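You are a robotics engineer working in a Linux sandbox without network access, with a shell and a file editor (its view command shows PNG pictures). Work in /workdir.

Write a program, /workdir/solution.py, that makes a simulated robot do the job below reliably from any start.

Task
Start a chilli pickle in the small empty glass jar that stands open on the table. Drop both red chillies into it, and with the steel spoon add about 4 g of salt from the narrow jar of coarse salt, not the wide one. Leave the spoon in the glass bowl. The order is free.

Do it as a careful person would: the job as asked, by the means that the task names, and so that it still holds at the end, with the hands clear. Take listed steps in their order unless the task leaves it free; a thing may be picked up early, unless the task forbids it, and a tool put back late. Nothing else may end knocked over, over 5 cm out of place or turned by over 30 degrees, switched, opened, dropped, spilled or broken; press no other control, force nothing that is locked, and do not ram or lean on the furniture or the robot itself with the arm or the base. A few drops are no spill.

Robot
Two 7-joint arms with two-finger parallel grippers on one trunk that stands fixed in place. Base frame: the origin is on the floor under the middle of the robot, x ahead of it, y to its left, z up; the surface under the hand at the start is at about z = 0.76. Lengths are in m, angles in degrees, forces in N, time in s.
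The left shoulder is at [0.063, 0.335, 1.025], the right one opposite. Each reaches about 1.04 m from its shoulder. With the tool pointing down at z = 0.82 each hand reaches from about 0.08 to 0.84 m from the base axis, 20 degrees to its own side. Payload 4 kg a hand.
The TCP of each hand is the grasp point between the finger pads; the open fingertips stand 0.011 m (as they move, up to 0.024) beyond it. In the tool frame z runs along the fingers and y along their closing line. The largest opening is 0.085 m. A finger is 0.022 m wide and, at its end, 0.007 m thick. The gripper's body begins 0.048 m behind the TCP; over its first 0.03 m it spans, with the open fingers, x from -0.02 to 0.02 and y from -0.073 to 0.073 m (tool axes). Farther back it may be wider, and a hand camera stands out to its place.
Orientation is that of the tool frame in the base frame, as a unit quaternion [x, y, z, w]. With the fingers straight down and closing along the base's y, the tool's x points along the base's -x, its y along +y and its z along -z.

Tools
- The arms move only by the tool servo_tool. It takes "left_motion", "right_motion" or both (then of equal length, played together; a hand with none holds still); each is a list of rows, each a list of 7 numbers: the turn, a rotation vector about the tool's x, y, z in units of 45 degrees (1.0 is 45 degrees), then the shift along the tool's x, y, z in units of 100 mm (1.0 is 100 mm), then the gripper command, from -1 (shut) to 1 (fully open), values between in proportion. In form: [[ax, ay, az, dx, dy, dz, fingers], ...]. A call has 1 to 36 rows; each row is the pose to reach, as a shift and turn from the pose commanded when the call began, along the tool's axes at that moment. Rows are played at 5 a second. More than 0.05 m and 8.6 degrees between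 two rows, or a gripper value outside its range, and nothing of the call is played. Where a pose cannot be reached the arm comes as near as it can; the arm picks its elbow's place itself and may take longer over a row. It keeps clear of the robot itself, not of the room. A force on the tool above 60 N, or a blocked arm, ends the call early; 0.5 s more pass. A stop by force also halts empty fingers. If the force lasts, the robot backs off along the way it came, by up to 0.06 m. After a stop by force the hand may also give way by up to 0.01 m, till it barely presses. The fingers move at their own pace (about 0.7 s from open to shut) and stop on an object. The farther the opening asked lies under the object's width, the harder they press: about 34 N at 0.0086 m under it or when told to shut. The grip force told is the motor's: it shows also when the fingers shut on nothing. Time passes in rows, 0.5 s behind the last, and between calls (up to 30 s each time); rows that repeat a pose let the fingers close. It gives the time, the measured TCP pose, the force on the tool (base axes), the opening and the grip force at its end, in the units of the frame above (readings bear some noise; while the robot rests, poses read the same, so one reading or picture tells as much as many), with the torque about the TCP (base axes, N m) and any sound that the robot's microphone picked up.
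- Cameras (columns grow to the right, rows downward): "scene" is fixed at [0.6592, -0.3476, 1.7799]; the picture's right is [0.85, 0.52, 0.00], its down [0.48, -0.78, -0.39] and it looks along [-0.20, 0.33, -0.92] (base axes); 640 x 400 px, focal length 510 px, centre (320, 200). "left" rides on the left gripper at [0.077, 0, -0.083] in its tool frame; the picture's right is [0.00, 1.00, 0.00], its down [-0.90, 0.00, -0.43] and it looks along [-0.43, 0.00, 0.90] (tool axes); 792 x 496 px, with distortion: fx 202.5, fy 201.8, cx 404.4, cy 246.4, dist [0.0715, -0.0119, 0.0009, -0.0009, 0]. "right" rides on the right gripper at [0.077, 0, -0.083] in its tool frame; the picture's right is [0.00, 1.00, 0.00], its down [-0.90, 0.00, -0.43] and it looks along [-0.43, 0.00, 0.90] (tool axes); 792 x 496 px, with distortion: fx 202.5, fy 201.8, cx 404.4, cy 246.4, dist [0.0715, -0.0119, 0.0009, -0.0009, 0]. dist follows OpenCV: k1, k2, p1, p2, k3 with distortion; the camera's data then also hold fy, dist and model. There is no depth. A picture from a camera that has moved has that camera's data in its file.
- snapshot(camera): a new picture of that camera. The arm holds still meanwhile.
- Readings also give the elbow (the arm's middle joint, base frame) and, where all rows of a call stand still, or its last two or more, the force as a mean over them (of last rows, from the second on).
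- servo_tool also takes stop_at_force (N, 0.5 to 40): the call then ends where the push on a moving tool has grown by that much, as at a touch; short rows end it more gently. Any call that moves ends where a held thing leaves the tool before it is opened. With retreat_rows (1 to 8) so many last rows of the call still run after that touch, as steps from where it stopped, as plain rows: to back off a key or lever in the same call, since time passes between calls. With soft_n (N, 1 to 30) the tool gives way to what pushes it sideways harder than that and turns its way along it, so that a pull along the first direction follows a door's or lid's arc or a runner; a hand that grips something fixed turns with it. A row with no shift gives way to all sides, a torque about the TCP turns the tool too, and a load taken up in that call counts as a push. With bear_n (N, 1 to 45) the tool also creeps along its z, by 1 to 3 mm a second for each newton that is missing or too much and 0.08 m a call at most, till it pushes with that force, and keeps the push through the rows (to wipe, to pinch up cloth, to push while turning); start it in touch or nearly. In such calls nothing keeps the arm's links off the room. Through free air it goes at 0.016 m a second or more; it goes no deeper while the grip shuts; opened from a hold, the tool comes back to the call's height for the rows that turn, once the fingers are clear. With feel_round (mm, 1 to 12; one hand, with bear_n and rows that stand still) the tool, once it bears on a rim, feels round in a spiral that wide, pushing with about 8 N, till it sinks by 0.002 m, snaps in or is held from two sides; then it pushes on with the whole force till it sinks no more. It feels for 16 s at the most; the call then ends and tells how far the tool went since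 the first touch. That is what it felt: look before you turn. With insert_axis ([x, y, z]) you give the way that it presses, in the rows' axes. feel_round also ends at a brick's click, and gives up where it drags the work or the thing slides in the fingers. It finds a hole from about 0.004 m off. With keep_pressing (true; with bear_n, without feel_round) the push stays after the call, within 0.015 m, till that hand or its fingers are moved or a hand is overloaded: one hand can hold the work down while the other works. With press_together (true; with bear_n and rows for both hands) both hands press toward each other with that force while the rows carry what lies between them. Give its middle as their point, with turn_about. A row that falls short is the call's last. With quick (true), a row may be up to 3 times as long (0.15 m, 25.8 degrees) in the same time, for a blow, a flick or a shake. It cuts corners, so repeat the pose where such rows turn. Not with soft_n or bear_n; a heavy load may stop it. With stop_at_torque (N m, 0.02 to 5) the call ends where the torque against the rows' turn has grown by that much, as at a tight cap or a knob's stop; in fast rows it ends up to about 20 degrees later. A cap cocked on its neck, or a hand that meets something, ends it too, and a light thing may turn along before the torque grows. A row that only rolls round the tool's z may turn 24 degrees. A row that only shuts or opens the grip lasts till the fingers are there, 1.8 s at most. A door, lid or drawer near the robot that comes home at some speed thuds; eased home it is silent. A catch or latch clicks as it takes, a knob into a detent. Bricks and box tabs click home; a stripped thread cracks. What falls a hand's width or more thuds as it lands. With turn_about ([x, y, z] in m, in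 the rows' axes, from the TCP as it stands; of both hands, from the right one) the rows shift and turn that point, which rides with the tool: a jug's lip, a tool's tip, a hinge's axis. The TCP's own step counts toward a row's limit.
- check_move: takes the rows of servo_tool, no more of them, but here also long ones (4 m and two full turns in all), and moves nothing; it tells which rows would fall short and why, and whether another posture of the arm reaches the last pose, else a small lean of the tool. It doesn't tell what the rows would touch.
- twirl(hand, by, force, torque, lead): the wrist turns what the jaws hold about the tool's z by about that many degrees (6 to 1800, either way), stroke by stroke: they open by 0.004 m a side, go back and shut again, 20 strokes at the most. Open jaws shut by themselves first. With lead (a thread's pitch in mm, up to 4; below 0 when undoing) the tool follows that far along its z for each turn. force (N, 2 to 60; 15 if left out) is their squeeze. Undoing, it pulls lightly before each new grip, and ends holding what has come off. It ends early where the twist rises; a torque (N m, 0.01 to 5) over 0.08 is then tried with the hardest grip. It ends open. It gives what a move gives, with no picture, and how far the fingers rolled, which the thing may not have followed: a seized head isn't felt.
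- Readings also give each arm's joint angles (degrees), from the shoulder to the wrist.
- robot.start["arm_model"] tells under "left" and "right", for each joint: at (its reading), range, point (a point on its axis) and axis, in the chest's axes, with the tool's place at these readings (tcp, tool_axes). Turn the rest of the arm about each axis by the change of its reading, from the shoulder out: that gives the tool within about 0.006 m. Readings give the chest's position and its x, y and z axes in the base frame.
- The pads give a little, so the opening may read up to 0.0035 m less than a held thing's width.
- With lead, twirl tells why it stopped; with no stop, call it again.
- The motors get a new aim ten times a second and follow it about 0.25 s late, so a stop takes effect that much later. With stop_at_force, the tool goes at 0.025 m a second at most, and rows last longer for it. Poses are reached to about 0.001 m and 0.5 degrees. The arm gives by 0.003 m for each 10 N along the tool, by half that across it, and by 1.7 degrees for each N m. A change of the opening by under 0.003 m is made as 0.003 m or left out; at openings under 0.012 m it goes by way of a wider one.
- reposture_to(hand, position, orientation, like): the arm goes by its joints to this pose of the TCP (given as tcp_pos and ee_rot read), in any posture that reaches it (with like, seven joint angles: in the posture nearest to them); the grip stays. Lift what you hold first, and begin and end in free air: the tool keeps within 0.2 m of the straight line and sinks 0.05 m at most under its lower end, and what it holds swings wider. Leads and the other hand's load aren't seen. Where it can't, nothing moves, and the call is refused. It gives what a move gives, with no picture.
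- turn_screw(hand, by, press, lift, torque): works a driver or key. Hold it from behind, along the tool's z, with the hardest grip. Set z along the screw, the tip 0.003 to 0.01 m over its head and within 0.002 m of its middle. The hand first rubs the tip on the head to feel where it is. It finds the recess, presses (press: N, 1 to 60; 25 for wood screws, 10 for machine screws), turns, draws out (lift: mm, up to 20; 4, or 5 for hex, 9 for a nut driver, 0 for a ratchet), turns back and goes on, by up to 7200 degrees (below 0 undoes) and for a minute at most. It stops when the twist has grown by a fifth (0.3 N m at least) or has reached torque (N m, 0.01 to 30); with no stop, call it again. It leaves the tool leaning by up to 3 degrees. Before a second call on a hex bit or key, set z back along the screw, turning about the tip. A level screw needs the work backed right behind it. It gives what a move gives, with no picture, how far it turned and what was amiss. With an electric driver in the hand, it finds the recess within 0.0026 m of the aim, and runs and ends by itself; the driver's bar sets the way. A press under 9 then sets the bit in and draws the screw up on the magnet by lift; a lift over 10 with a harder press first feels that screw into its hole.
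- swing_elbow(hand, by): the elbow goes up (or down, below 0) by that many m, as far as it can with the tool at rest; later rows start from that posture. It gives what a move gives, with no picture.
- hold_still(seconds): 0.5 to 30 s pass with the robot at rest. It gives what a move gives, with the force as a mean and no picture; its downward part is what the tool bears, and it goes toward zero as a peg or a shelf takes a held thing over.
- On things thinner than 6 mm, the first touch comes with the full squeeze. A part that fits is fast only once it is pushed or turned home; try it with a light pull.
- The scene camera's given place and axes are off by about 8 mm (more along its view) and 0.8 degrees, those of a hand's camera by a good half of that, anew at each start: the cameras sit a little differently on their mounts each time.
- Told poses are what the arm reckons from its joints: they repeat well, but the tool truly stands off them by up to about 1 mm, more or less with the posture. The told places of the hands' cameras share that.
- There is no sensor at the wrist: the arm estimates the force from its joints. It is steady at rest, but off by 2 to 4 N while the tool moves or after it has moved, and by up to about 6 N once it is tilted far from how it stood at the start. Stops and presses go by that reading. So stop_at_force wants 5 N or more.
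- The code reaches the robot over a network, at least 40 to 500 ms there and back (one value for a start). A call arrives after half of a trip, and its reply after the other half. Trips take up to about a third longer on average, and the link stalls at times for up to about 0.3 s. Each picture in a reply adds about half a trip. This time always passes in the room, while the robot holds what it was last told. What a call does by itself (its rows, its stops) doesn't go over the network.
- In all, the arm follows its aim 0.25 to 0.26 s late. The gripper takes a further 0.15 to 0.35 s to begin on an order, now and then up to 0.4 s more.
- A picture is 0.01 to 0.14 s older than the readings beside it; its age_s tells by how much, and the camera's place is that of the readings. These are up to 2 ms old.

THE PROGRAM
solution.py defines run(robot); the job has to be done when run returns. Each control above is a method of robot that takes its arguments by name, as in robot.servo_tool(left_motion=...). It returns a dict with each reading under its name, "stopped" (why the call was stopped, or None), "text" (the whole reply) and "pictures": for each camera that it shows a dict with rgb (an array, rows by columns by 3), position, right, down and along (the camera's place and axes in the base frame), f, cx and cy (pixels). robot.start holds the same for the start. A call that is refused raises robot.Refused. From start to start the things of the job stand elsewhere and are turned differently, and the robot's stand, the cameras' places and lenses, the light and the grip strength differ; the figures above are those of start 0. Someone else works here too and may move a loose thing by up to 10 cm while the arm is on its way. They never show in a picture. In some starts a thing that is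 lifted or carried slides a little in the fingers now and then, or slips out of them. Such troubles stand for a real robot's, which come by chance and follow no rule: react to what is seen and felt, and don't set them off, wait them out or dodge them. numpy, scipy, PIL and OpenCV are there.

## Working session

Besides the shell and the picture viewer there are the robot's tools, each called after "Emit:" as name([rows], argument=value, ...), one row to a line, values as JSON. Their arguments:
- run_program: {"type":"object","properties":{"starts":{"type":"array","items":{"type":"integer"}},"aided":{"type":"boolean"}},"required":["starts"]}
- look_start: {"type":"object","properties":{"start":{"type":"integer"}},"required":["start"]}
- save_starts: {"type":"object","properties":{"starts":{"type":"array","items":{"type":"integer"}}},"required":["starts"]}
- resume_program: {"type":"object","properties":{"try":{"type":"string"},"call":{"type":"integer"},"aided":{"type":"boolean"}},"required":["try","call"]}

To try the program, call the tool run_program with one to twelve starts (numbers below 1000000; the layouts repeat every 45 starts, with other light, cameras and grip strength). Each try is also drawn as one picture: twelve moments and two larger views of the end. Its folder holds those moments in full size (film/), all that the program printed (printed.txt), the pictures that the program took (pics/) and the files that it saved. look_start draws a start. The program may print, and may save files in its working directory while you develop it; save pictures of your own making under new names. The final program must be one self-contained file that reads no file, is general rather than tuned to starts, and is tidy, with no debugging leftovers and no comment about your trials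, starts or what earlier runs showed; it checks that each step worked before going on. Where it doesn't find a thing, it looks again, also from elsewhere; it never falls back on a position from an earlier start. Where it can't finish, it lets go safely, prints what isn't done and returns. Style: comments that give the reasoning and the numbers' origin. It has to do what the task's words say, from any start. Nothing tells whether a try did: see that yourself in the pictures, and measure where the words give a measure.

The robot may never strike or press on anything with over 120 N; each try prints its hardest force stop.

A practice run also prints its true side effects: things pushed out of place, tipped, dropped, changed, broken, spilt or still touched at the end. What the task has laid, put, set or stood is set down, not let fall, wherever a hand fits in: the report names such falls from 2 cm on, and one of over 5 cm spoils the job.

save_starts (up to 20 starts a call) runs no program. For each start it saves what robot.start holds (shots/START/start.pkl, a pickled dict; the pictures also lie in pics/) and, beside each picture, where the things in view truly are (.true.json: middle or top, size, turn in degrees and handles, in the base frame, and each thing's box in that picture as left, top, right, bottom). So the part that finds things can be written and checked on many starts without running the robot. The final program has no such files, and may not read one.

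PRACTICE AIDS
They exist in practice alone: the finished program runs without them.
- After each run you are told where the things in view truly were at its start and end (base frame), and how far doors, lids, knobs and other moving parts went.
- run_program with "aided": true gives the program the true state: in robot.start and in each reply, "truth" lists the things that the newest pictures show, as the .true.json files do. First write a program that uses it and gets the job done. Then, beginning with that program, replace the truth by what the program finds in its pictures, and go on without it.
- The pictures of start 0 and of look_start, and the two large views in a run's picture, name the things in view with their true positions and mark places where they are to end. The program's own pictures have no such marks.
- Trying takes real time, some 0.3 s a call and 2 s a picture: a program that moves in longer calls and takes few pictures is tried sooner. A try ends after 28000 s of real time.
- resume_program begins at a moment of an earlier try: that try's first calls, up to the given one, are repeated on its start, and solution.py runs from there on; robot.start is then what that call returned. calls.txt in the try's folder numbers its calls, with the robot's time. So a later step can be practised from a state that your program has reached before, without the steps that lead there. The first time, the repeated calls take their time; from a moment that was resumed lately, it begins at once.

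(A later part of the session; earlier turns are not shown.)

```bash
cd /workdir && for s in 18 4; do echo "=== $s"; grep -v -E "      pic|cand|spoon \[|^salt jar|^glass bowl" runs/024_start$s/log.txt | cut -c1-300; done
```

```text
=== 18
empty jar [0.9962 0.129  0.878 ] 0.51
empty jar [0.9948 0.1293 0.878 ] 0.54
STEP look_around 38.3
   check empty jar [0.9946 0.1306 0.878 ] [-0.0002  0.0012  0.    ] 0.74 dip 56 [[0.996, 0.13, 0.819]]
   grains [[-45.0, -63.0], [-32.0, -47.0], [-25.0, -86.0], [-21.0, -50.0], [22.0, 14.0], [23.0, -14.0], [72.0, -30.0], [84.0, -16.0]] [[0.996, 0.13, 0.819]]
   LATE left 0.0032 0.2 67.8
   check empty jar [0.9953 0.1297 0.878 ] [ 0.0007 -0.0008  0.    ] 0.66 dip 74 [[0.996, 0.13, 0.819]]
   check empty jar [0.9952 0.1299 0.878 ] [-0.      0.0001  0.    ] 0.67 dip 77 [[0.996, 0.13, 0.819]]
   LATE left 0.004 0.2 73.3
   grasp left empty jar 0.0705 23.3 [0.6, -2.1, 1.8] 76.2
   hover 0 [-1.  1.] seen [[-21.0, 32.0], [-19.0, 40.0], [1.0, 27.0], [35.0, 7.0]] stitches 0 clean 0 [ 18. -18.] [[0.983, 0.125, 0.834]]
   LATE left 0.004 0.2 82.5
   LATE left 0.004 0.4 84.7
   hover 0 [ 18. -18.] seen [[27.0, 8.0], [71.0, -29.0]] stitches 0 clean 0 [ 15. -18.] [[1.001, 0.106, 0.834]]
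   set None [-0.6, -1.3, 3.8] 0.0010000000000000009
   LATE left 0.0101 0.6 92.5
   LATE left 0.0088 0.6 93.6
   LATE left 0.0079 0.5 94.9
   LATE left 0.0074 0.5 96.0
   LATE left 0.0066 0.4 97.2
   LATE left 0.0057 0.4 98.2
   LATE left 0.0048 0.5 99.4
   LATE left 0.0041 0.5 100.5
   LATE left 0.0032 0.5 101.6
   LATE left 0.0099 0.4 103.7
   hover 1 [ 15. -18.] seen [[-22.0, -50.0], [-22.0, -51.0], [-1.0, -20.0]] stitches 0 clean 0 [ 15. -18.] [[0.998, 0.106, 0.835]]
   LATE left 0.0033 0.4 108.5
   set None [-0.3, -4.1, 4.9] 0.0010000000000000009
   LATE left 0.0064 0.3 116.0
   LATE left 0.007 0.4 119.3
   LATE left 0.0063 0.4 120.4
   hover 2 [ 15. -18.] seen [[-19.0, -16.0]] stitches 0 clean 16 [ 27. -12.] [[0.999, 0.106, 0.841]]
   LATE left 0.0096 0.6 122.9
   LATE left 0.0108 0.9 128.6
   LATE left 0.0099 0.8 129.7
   LATE left 0.005 0.1 133.5
   LATE left 0.004 0.0 134.6
MISHAP the left hand was stopped (None) 135.7 None [array([0.996, 0.122, 1.009]), array([ 0.55, -0.1 ,  1.06])]
   check empty jar [1.0203 0.1176 0.878 ] [-0.003   0.0002  0.    ] 0.76 dip 55 [[1.021, 0.118, 0.819]]
   grains [[-70.0, -51.0], [-57.0, -34.0], [-58.0, 51.0], [-46.0, -39.0], [-45.0, 42.0], [-42.0, 50.0], [-43.0, -6.0], [-25.0, 39.0], [-14.0, 22.0], [34.0, 68.0], [47.0, -17.0], [58.0, -5.0]] [[1.021, 0.118, 0.819]]
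   check empty jar [1.0199 0.1178 0.878 ] [-0.0005  0.0003  0.    ] 0.73 dip 74 [[1.021, 0.118, 0.819]]
   check empty jar [1.0194 0.1176 0.878 ] [-0.0005 -0.0003  0.    ] 0.62 dip 77 [[1.021, 0.118, 0.819]]
   grasp left empty jar 0.0705 23.6 [1.0, -1.2, 0.7] 151.6
   LATE left 0.0171 1.1 152.7
   LATE left 0.0149 0.8 153.8
   LATE left 0.0037 0.3 157.3
   LATE left 0.0033 0.2 158.5
   LATE left 0.0098 0.8 161.6
MISHAP the left hand was stopped (None) 164.7 None [array([0.993, 0.125, 1.004]), array([ 0.55, -0.1 ,  1.06])]
   check empty jar [1.016  0.1193 0.878 ] [-0.0043  0.0013  0.    ] 0.79 dip 55 [[1.018, 0.119, 0.819]]
   check empty jar [1.0171 0.1192 0.878 ] [ 0.0012 -0.0001  0.    ] 0.78 dip 56 [[1.018, 0.119, 0.819]]
   grains [[-68.0, -52.0], [-55.0, -37.0], [-55.0, 49.0], [-48.0, -75.0], [-43.0, -40.0], [-42.0, 40.0], [-40.0, 49.0], [-22.0, 37.0], [50.0, -18.0]] [[1.018, 0.119, 0.819]]
   check empty jar [1.0119 0.1206 0.878 ] [-0.0052  0.0014  0.    ] 0.47 dip 74 [[1.018, 0.119, 0.819]]
   check empty jar [1.0159 0.1195 0.878 ] [ 0.004  -0.0011  0.    ] 0.63 dip 76 [[1.018, 0.119, 0.819]]
   check empty jar [1.0162 0.1198 0.878 ] [0.0003 0.0003 0.    ] 0.7 dip 76 [[1.018, 0.119, 0.819]]
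   grasp left empty jar 0.0705 23.5 [0.8, -2.2, 1.9] 179.5
   LATE left 0.0114 0.6 180.6
   LATE left 0.0106 0.4 181.7
   LATE left 0.0101 0.4 182.8
   LATE left 0.0108 0.5 186.6
MISHAP the left hand was stopped (None) 190.7 None [array([0.988, 0.126, 1.001]), array([ 0.55, -0.1 ,  1.06])]
FAILED the left hand was stopped (None)
STEP clear_footing 190.7
   later [[1.019, 0.12, 0.819]] [0.996 0.129 0.878]
   later [[1.019, 0.12, 0.819]] [0.996 0.129 0.878]
=== 4
empty jar [0.6631 0.0845 0.878 ] 0.58
STEP look_around 17.3
   check empty jar [0.6634 0.0846 0.878 ] [0.0003 0.0001 0.    ] 0.79 dip 67 [[0.664, 0.085, 0.819]]
   grains [[49.0, 42.0], [53.0, -10.0], [76.0, -8.0]] [[0.664, 0.085, 0.819]]
   check empty jar [0.6638 0.0846 0.878 ] [ 0.0003 -0.      0.    ] 0.79 dip 85 [[0.664, 0.085, 0.819]]
   check empty jar [0.6638 0.0844 0.878 ] [ 0.     -0.0002  0.    ] 0.78 dip 89 [[0.664, 0.085, 0.819]]
   grasp left empty jar 0.072 31.8 [-1.9, -0.3, 0.6] 47.0
   hover 0 [ 1. -0.] seen [[52.0, -9.0]] stitches 0 clean 269 [0. 0.] [[0.651, 0.083, 0.836]]
   set None [-1.0, -1.5, 1.6] 0.0003065807604254456
   check empty jar [0.6639 0.0941 0.878 ] [0.0011 0.0098 0.    ] 0.77 dip 85 [[0.664, 0.095, 0.819]]
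   check empty jar [0.6637 0.0952 0.878 ] [-0.0002  0.0011  0.    ] 0.76 dip 85 [[0.664, 0.096, 0.819]]
   check empty jar [0.6661 0.1066 0.878 ] [0.0024 0.0113 0.    ] 0.71 dip 85 [[0.667, 0.109, 0.819]]
   check empty jar [0.6673 0.1109 0.878 ] [0.0012 0.0043 0.    ] 0.77 dip 83 [[0.668, 0.112, 0.819]]
   check empty jar [0.6691 0.12   0.878 ] [0.0017 0.0091 0.    ] 0.79 dip 67 [[0.669, 0.121, 0.819]]
   check empty jar [0.6693 0.1233 0.878 ] [0.0002 0.0033 0.    ] 0.79 dip 68 [[0.67, 0.124, 0.819]]
   check empty jar [0.6169 0.0709 0.878 ] [-0.0524 -0.0524  0.    ] -0.0 dip 85 [[0.675, 0.149, 0.819]]
   wider [0.6747 0.1489 0.878 ] 0.72
   check empty jar [0.675 0.149 0.878] [0.0002 0.0001 0.    ] 0.67 dip 81 [[0.675, 0.149, 0.819]]
   check empty jar [0.6759 0.1506 0.878 ] [0.001  0.0016 0.    ] 0.59 dip 89 [[0.676, 0.151, 0.819]]
   grasp left empty jar 0.0713 31.7 [-1.9, -0.6, -1.0] 86.0
MISHAP the empty jar slipped out of the left hand 94.3 None [array([0.652, 0.158, 1.016]), array([ 0.68, -0.17,  1.02])]
   check empty jar [0.6823 0.1451 0.878 ] [ 0.0066 -0.0054  0.    ] 0.08 dip 67 [[0.698, 0.077, 0.819]]
   wider [0.7152 0.1691 0.878 ] 0.15
   again empty jar [ 0.3956 -0.1295  0.    ] 0.0 [[0.71, 0.086, 0.82]]
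   again empty jar [0.7199 0.0806 0.    ] 0.45 [[0.721, 0.08, 0.82]]
   SOMEONE moved empty jar [ 0.044 -0.07   0.   ]
   check empty jar [0.6675 0.028  0.878 ] [-0.0524 -0.0524  0.    ] -0.0 dip 67 [[0.695, 0.064, 0.82]]
   wider [0.6943 0.0646 0.878 ] 0.72
   check empty jar [0.6884 0.0596 0.878 ] [-0.0059 -0.005   0.    ] 0.69 dip 71 [[0.691, 0.059, 0.82]]
   check empty jar [0.6913 0.0648 0.878 ] [0.0029 0.0052 0.    ] 0.74 dip 71 [[0.692, 0.066, 0.82]]
   grains [[-3.0, -86.0], [33.0, -72.0]] [[0.69, 0.085, 0.82]]
   check empty jar [0.687  0.0705 0.878 ] [-0.0043  0.0057  0.    ] 0.09 dip 90 [[0.691, 0.092, 0.819]]
   wider [0.6889 0.0909 0.878 ] 0.73
   check empty jar [0.6997 0.0924 0.878 ] [0.0108 0.0016 0.    ] 0.69 dip 80 [[0.699, 0.091, 0.819]]
   check empty jar [0.6964 0.0843 0.878 ] [-0.0033 -0.0082  0.    ] 0.73 dip 79 [[0.698, 0.086, 0.82]]
   check empty jar [0.688  0.0728 0.878 ] [-0.0085 -0.0114  0.    ] 0.05 dip 82 [[0.727, 0.071, 0.819]]
   wider [0.7265 0.0708 0.878 ] 0.75
   check empty jar [0.7342 0.072  0.878 ] [0.0077 0.0012 0.    ] 0.79 dip 76 [[0.733, 0.072, 0.82]]
   check empty jar [0.7345 0.0699 0.878 ] [ 0.0004 -0.0021  0.    ] 0.79 dip 73 [[0.735, 0.069, 0.819]]
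   check empty jar [0.7336 0.0638 0.878 ] [-0.001  -0.0061  0.    ] 0.77 dip 67 [[0.735, 0.067, 0.82]]
   check empty jar [0.7326 0.0692 0.878 ] [-0.0009  0.0054  0.    ] 0.76 dip 67 [[0.732, 0.069, 0.82]]
   check empty jar [0.733  0.0658 0.878 ] [ 0.0003 -0.0034  0.    ] 0.74 dip 85 [[0.734, 0.065, 0.82]]
   check empty jar [0.7237 0.061  0.878 ] [-0.0092 -0.0048  0.    ] 0.63 dip 89 [[0.723, 0.059, 0.82]]
   check empty jar [0.7187 0.0589 0.878 ] [-0.005  -0.0021  0.    ] 0.62 dip 86 [[0.718, 0.058, 0.82]]
   grasp left empty jar 0.0713 31.4 [-2.6, 0.9, 0.2] 139.7
   hover 0 [11. 44.] seen [[-14.0, 14.0]] stitches 0 clean 0 [-15.  15.] [[0.696, 0.062, 0.836]]
   hover 0 [-15.  15.] seen [[-36.0, 51.0], [-13.0, 16.0]] stitches 0 clean 0 [ 3. 24.] [[0.67, 0.032, 0.836]]
   hover 0 [ 3. 24.] seen [[-36.0, 51.0], [-13.0, 15.0]] stitches 0 clean 0 [ 3. 24.] [[0.687, 0.041, 0.836]]
   set None [-1.5, 0.5, 1.0] 0.0006065807604255236
   hover 1 [ 3. 24.] seen [[-28.0, 53.0], [-15.0, -9.0], [23.0, 73.0]] stitches 0 clean 15 [15. 27.] [[0.687, 0.041, 0.836]]
   hover 1 [15. 27.] seen [[-29.0, 53.0], [25.0, 72.0]] stitches 0 clean 15 [15. 27.] [[0.7, 0.045, 0.836]]
   set None [-0.6, -0.8, -1.6] 0.00040658076042543456
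   check empty jar [0.7226 0.038  0.878 ] [ 0.0006 -0.0038  0.    ] 0.75 dip 85 [[0.723, 0.038, 0.819]]
   check empty jar [0.7258 0.0336 0.878 ] [ 0.0033 -0.0044  0.    ] 0.7 dip 85 [[0.726, 0.034, 0.819]]
   check empty jar [0.7251 0.0341 0.878 ] [-0.0007  0.0005  0.    ] 0.7 dip 84 [[0.726, 0.034, 0.819]]
   check empty jar [0.7259 0.0334 0.878 ] [ 0.0007 -0.0008  0.    ] 0.73 dip 67 [[0.726, 0.034, 0.819]]
   check empty jar [0.7244 0.0324 0.878 ] [-0.0014 -0.0009  0.    ] 0.73 dip 85 [[0.725, 0.032, 0.819]]
   check empty jar [0.7248 0.0317 0.878 ] [ 0.0004 -0.0007  0.    ] 0.73 dip 89 [[0.725, 0.032, 0.819]]
   grasp left empty jar 0.0715 31.9 [-1.4, 1.2, 1.5] 201.6
   hover 0 [17. 17.] seen [[-5.0, 35.0], [17.0, -20.0], [25.0, 72.0]] stitches 0 clean 0 [-15.  15.] [[0.706, 0.034, 0.836]]
   hover 0 [-15.  15.] seen [[-18.0, -10.0], [-4.0, 35.0], [14.0, -23.0], [15.0, -22.0]] stitches 0 clean 0 [12. 27.] [[0.673, 0.033, 0.836]]
   hover 0 [12. 27.] seen [[-5.0, 35.0]] stitches 0 clean 0 [12. 27.] [[0.7, 0.044, 0.835]]
   set None [-0.2, -2.1, 0.9] 0.0017065807604255134
   hover 1 [12. 27.] seen [[25.0, 72.0]] stitches 0 clean 28 [12. 27.] [[0.7, 0.044, 0.836]]
   set None [-1.9, -0.7, -1.4] 0.0015065807604254244
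   check empty jar [0.7156 0.0527 0.878 ] [-0.0034  0.0113  0.    ] 0.72 dip 85 [[0.716, 0.054, 0.819]]
   check empty jar [0.7154 0.054  0.878 ] [-0.0002  0.0013  0.    ] 0.71 dip 86 [[0.716, 0.055, 0.819]]
   check empty jar [0.7167 0.0628 0.878 ] [0.0013 0.0088 0.    ] 0.71 dip 86 [[0.717, 0.064, 0.819]]
   check empty jar [0.7166 0.0631 0.878 ] [-0.0001  0.0003  0.    ] 0.73 dip 85 [[0.717, 0.064, 0.819]]
   check empty jar [0.717  0.0649 0.878 ] [0.0005 0.0019 0.    ] 0.76 dip 68 [[0.717, 0.065, 0.819]]
   check empty jar [0.7173 0.0674 0.878 ] [0.0003 0.0025 0.    ] 0.09 dip 85 [[0.72, 0.085, 0.819]]
   wider [0.7199 0.0842 0.878 ] 0.74
   check empty jar [0.7199 0.0847 0.878 ] [0.     0.0004 0.    ] 0.72 dip 83 [[0.72, 0.086, 0.819]]
   check empty jar [0.7195 0.0852 0.878 ] [-0.0004  0.0005  0.    ] 0.75 dip 89 [[0.719, 0.086, 0.819]]
   grasp left empty jar 0.0704 32.1 [-2.2, 2.9, 1.9] 261.8
   hover 0 [12. 71.] seen [[17.0, 106.0]] stitches 0 clean 0 [12. 27.] [[0.706, 0.084, 0.836]]
   hover 0 [12. 27.] seen [[16.0, -21.0]] stitches 0 clean 0 [12. 27.] [[0.706, 0.041, 0.836]]
   set None [-1.7, 1.3, 1.6] 0.0016065807604255244
   hover 1 [12. 27.] seen [[16.0, -21.0]] stitches 0 clean 32 [12. 27.] [[0.705, 0.04, 0.835]]
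   set None [-1.0, -0.1, 1.1] 0.0017065807604255134
   check empty jar [0.7194 0.0437 0.878 ] [-0.      0.0016  0.    ] 0.71 dip 85 [[0.72, 0.044, 0.819]]
   check empty jar [0.7198 0.0434 0.878 ] [ 0.0004 -0.0002  0.    ] 0.68 dip 85 [[0.72, 0.044, 0.819]]
STEP clear_footing 294.7
   elbow right [0.098 0.213 0.078] [-40.  33. -14. 111. -79.  70. 141.] (np.float64(0.0013190905958273655), np.float64(0.45651659392431826)) 301.4
   later [[0.72, 0.044, 0.819]] [0.707 0.014 0.878]
   later [[0.72, 0.044, 0.819]] [0.707 0.014 0.878]
```

```bash
cd /workdir; ls; wc -l src/*; ls runs | tail -20
```

```text
__pycache__
dev
exp
pics
runs
shots
solution.py
src
src_019
src_020
src_021
src_023
src_edge
start0
view
    97 src/10_geometry.py
   179 src/20_camera.py
   355 src/30_arms.py
   110 src/40_seeing.py
   110 src/45_spoon.py
    58 src/47_jar.py
   112 src/48_salt.py
   262 src/60_job.py
   153 src/65_keeping.py
   491 src/70_salt.py
   209 src/80_chillies.py
    33 src/90_run.py
  2169 total
021_start29
021_start4
021_start47
021_start6
022_start18
022_start23
022_start4
022_start5
023_start20
023_start23
023_start47
023_start5
024_start13
024_start17
024_start18
024_start20
024_start23
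024_start4
024_start47
024_start5
```

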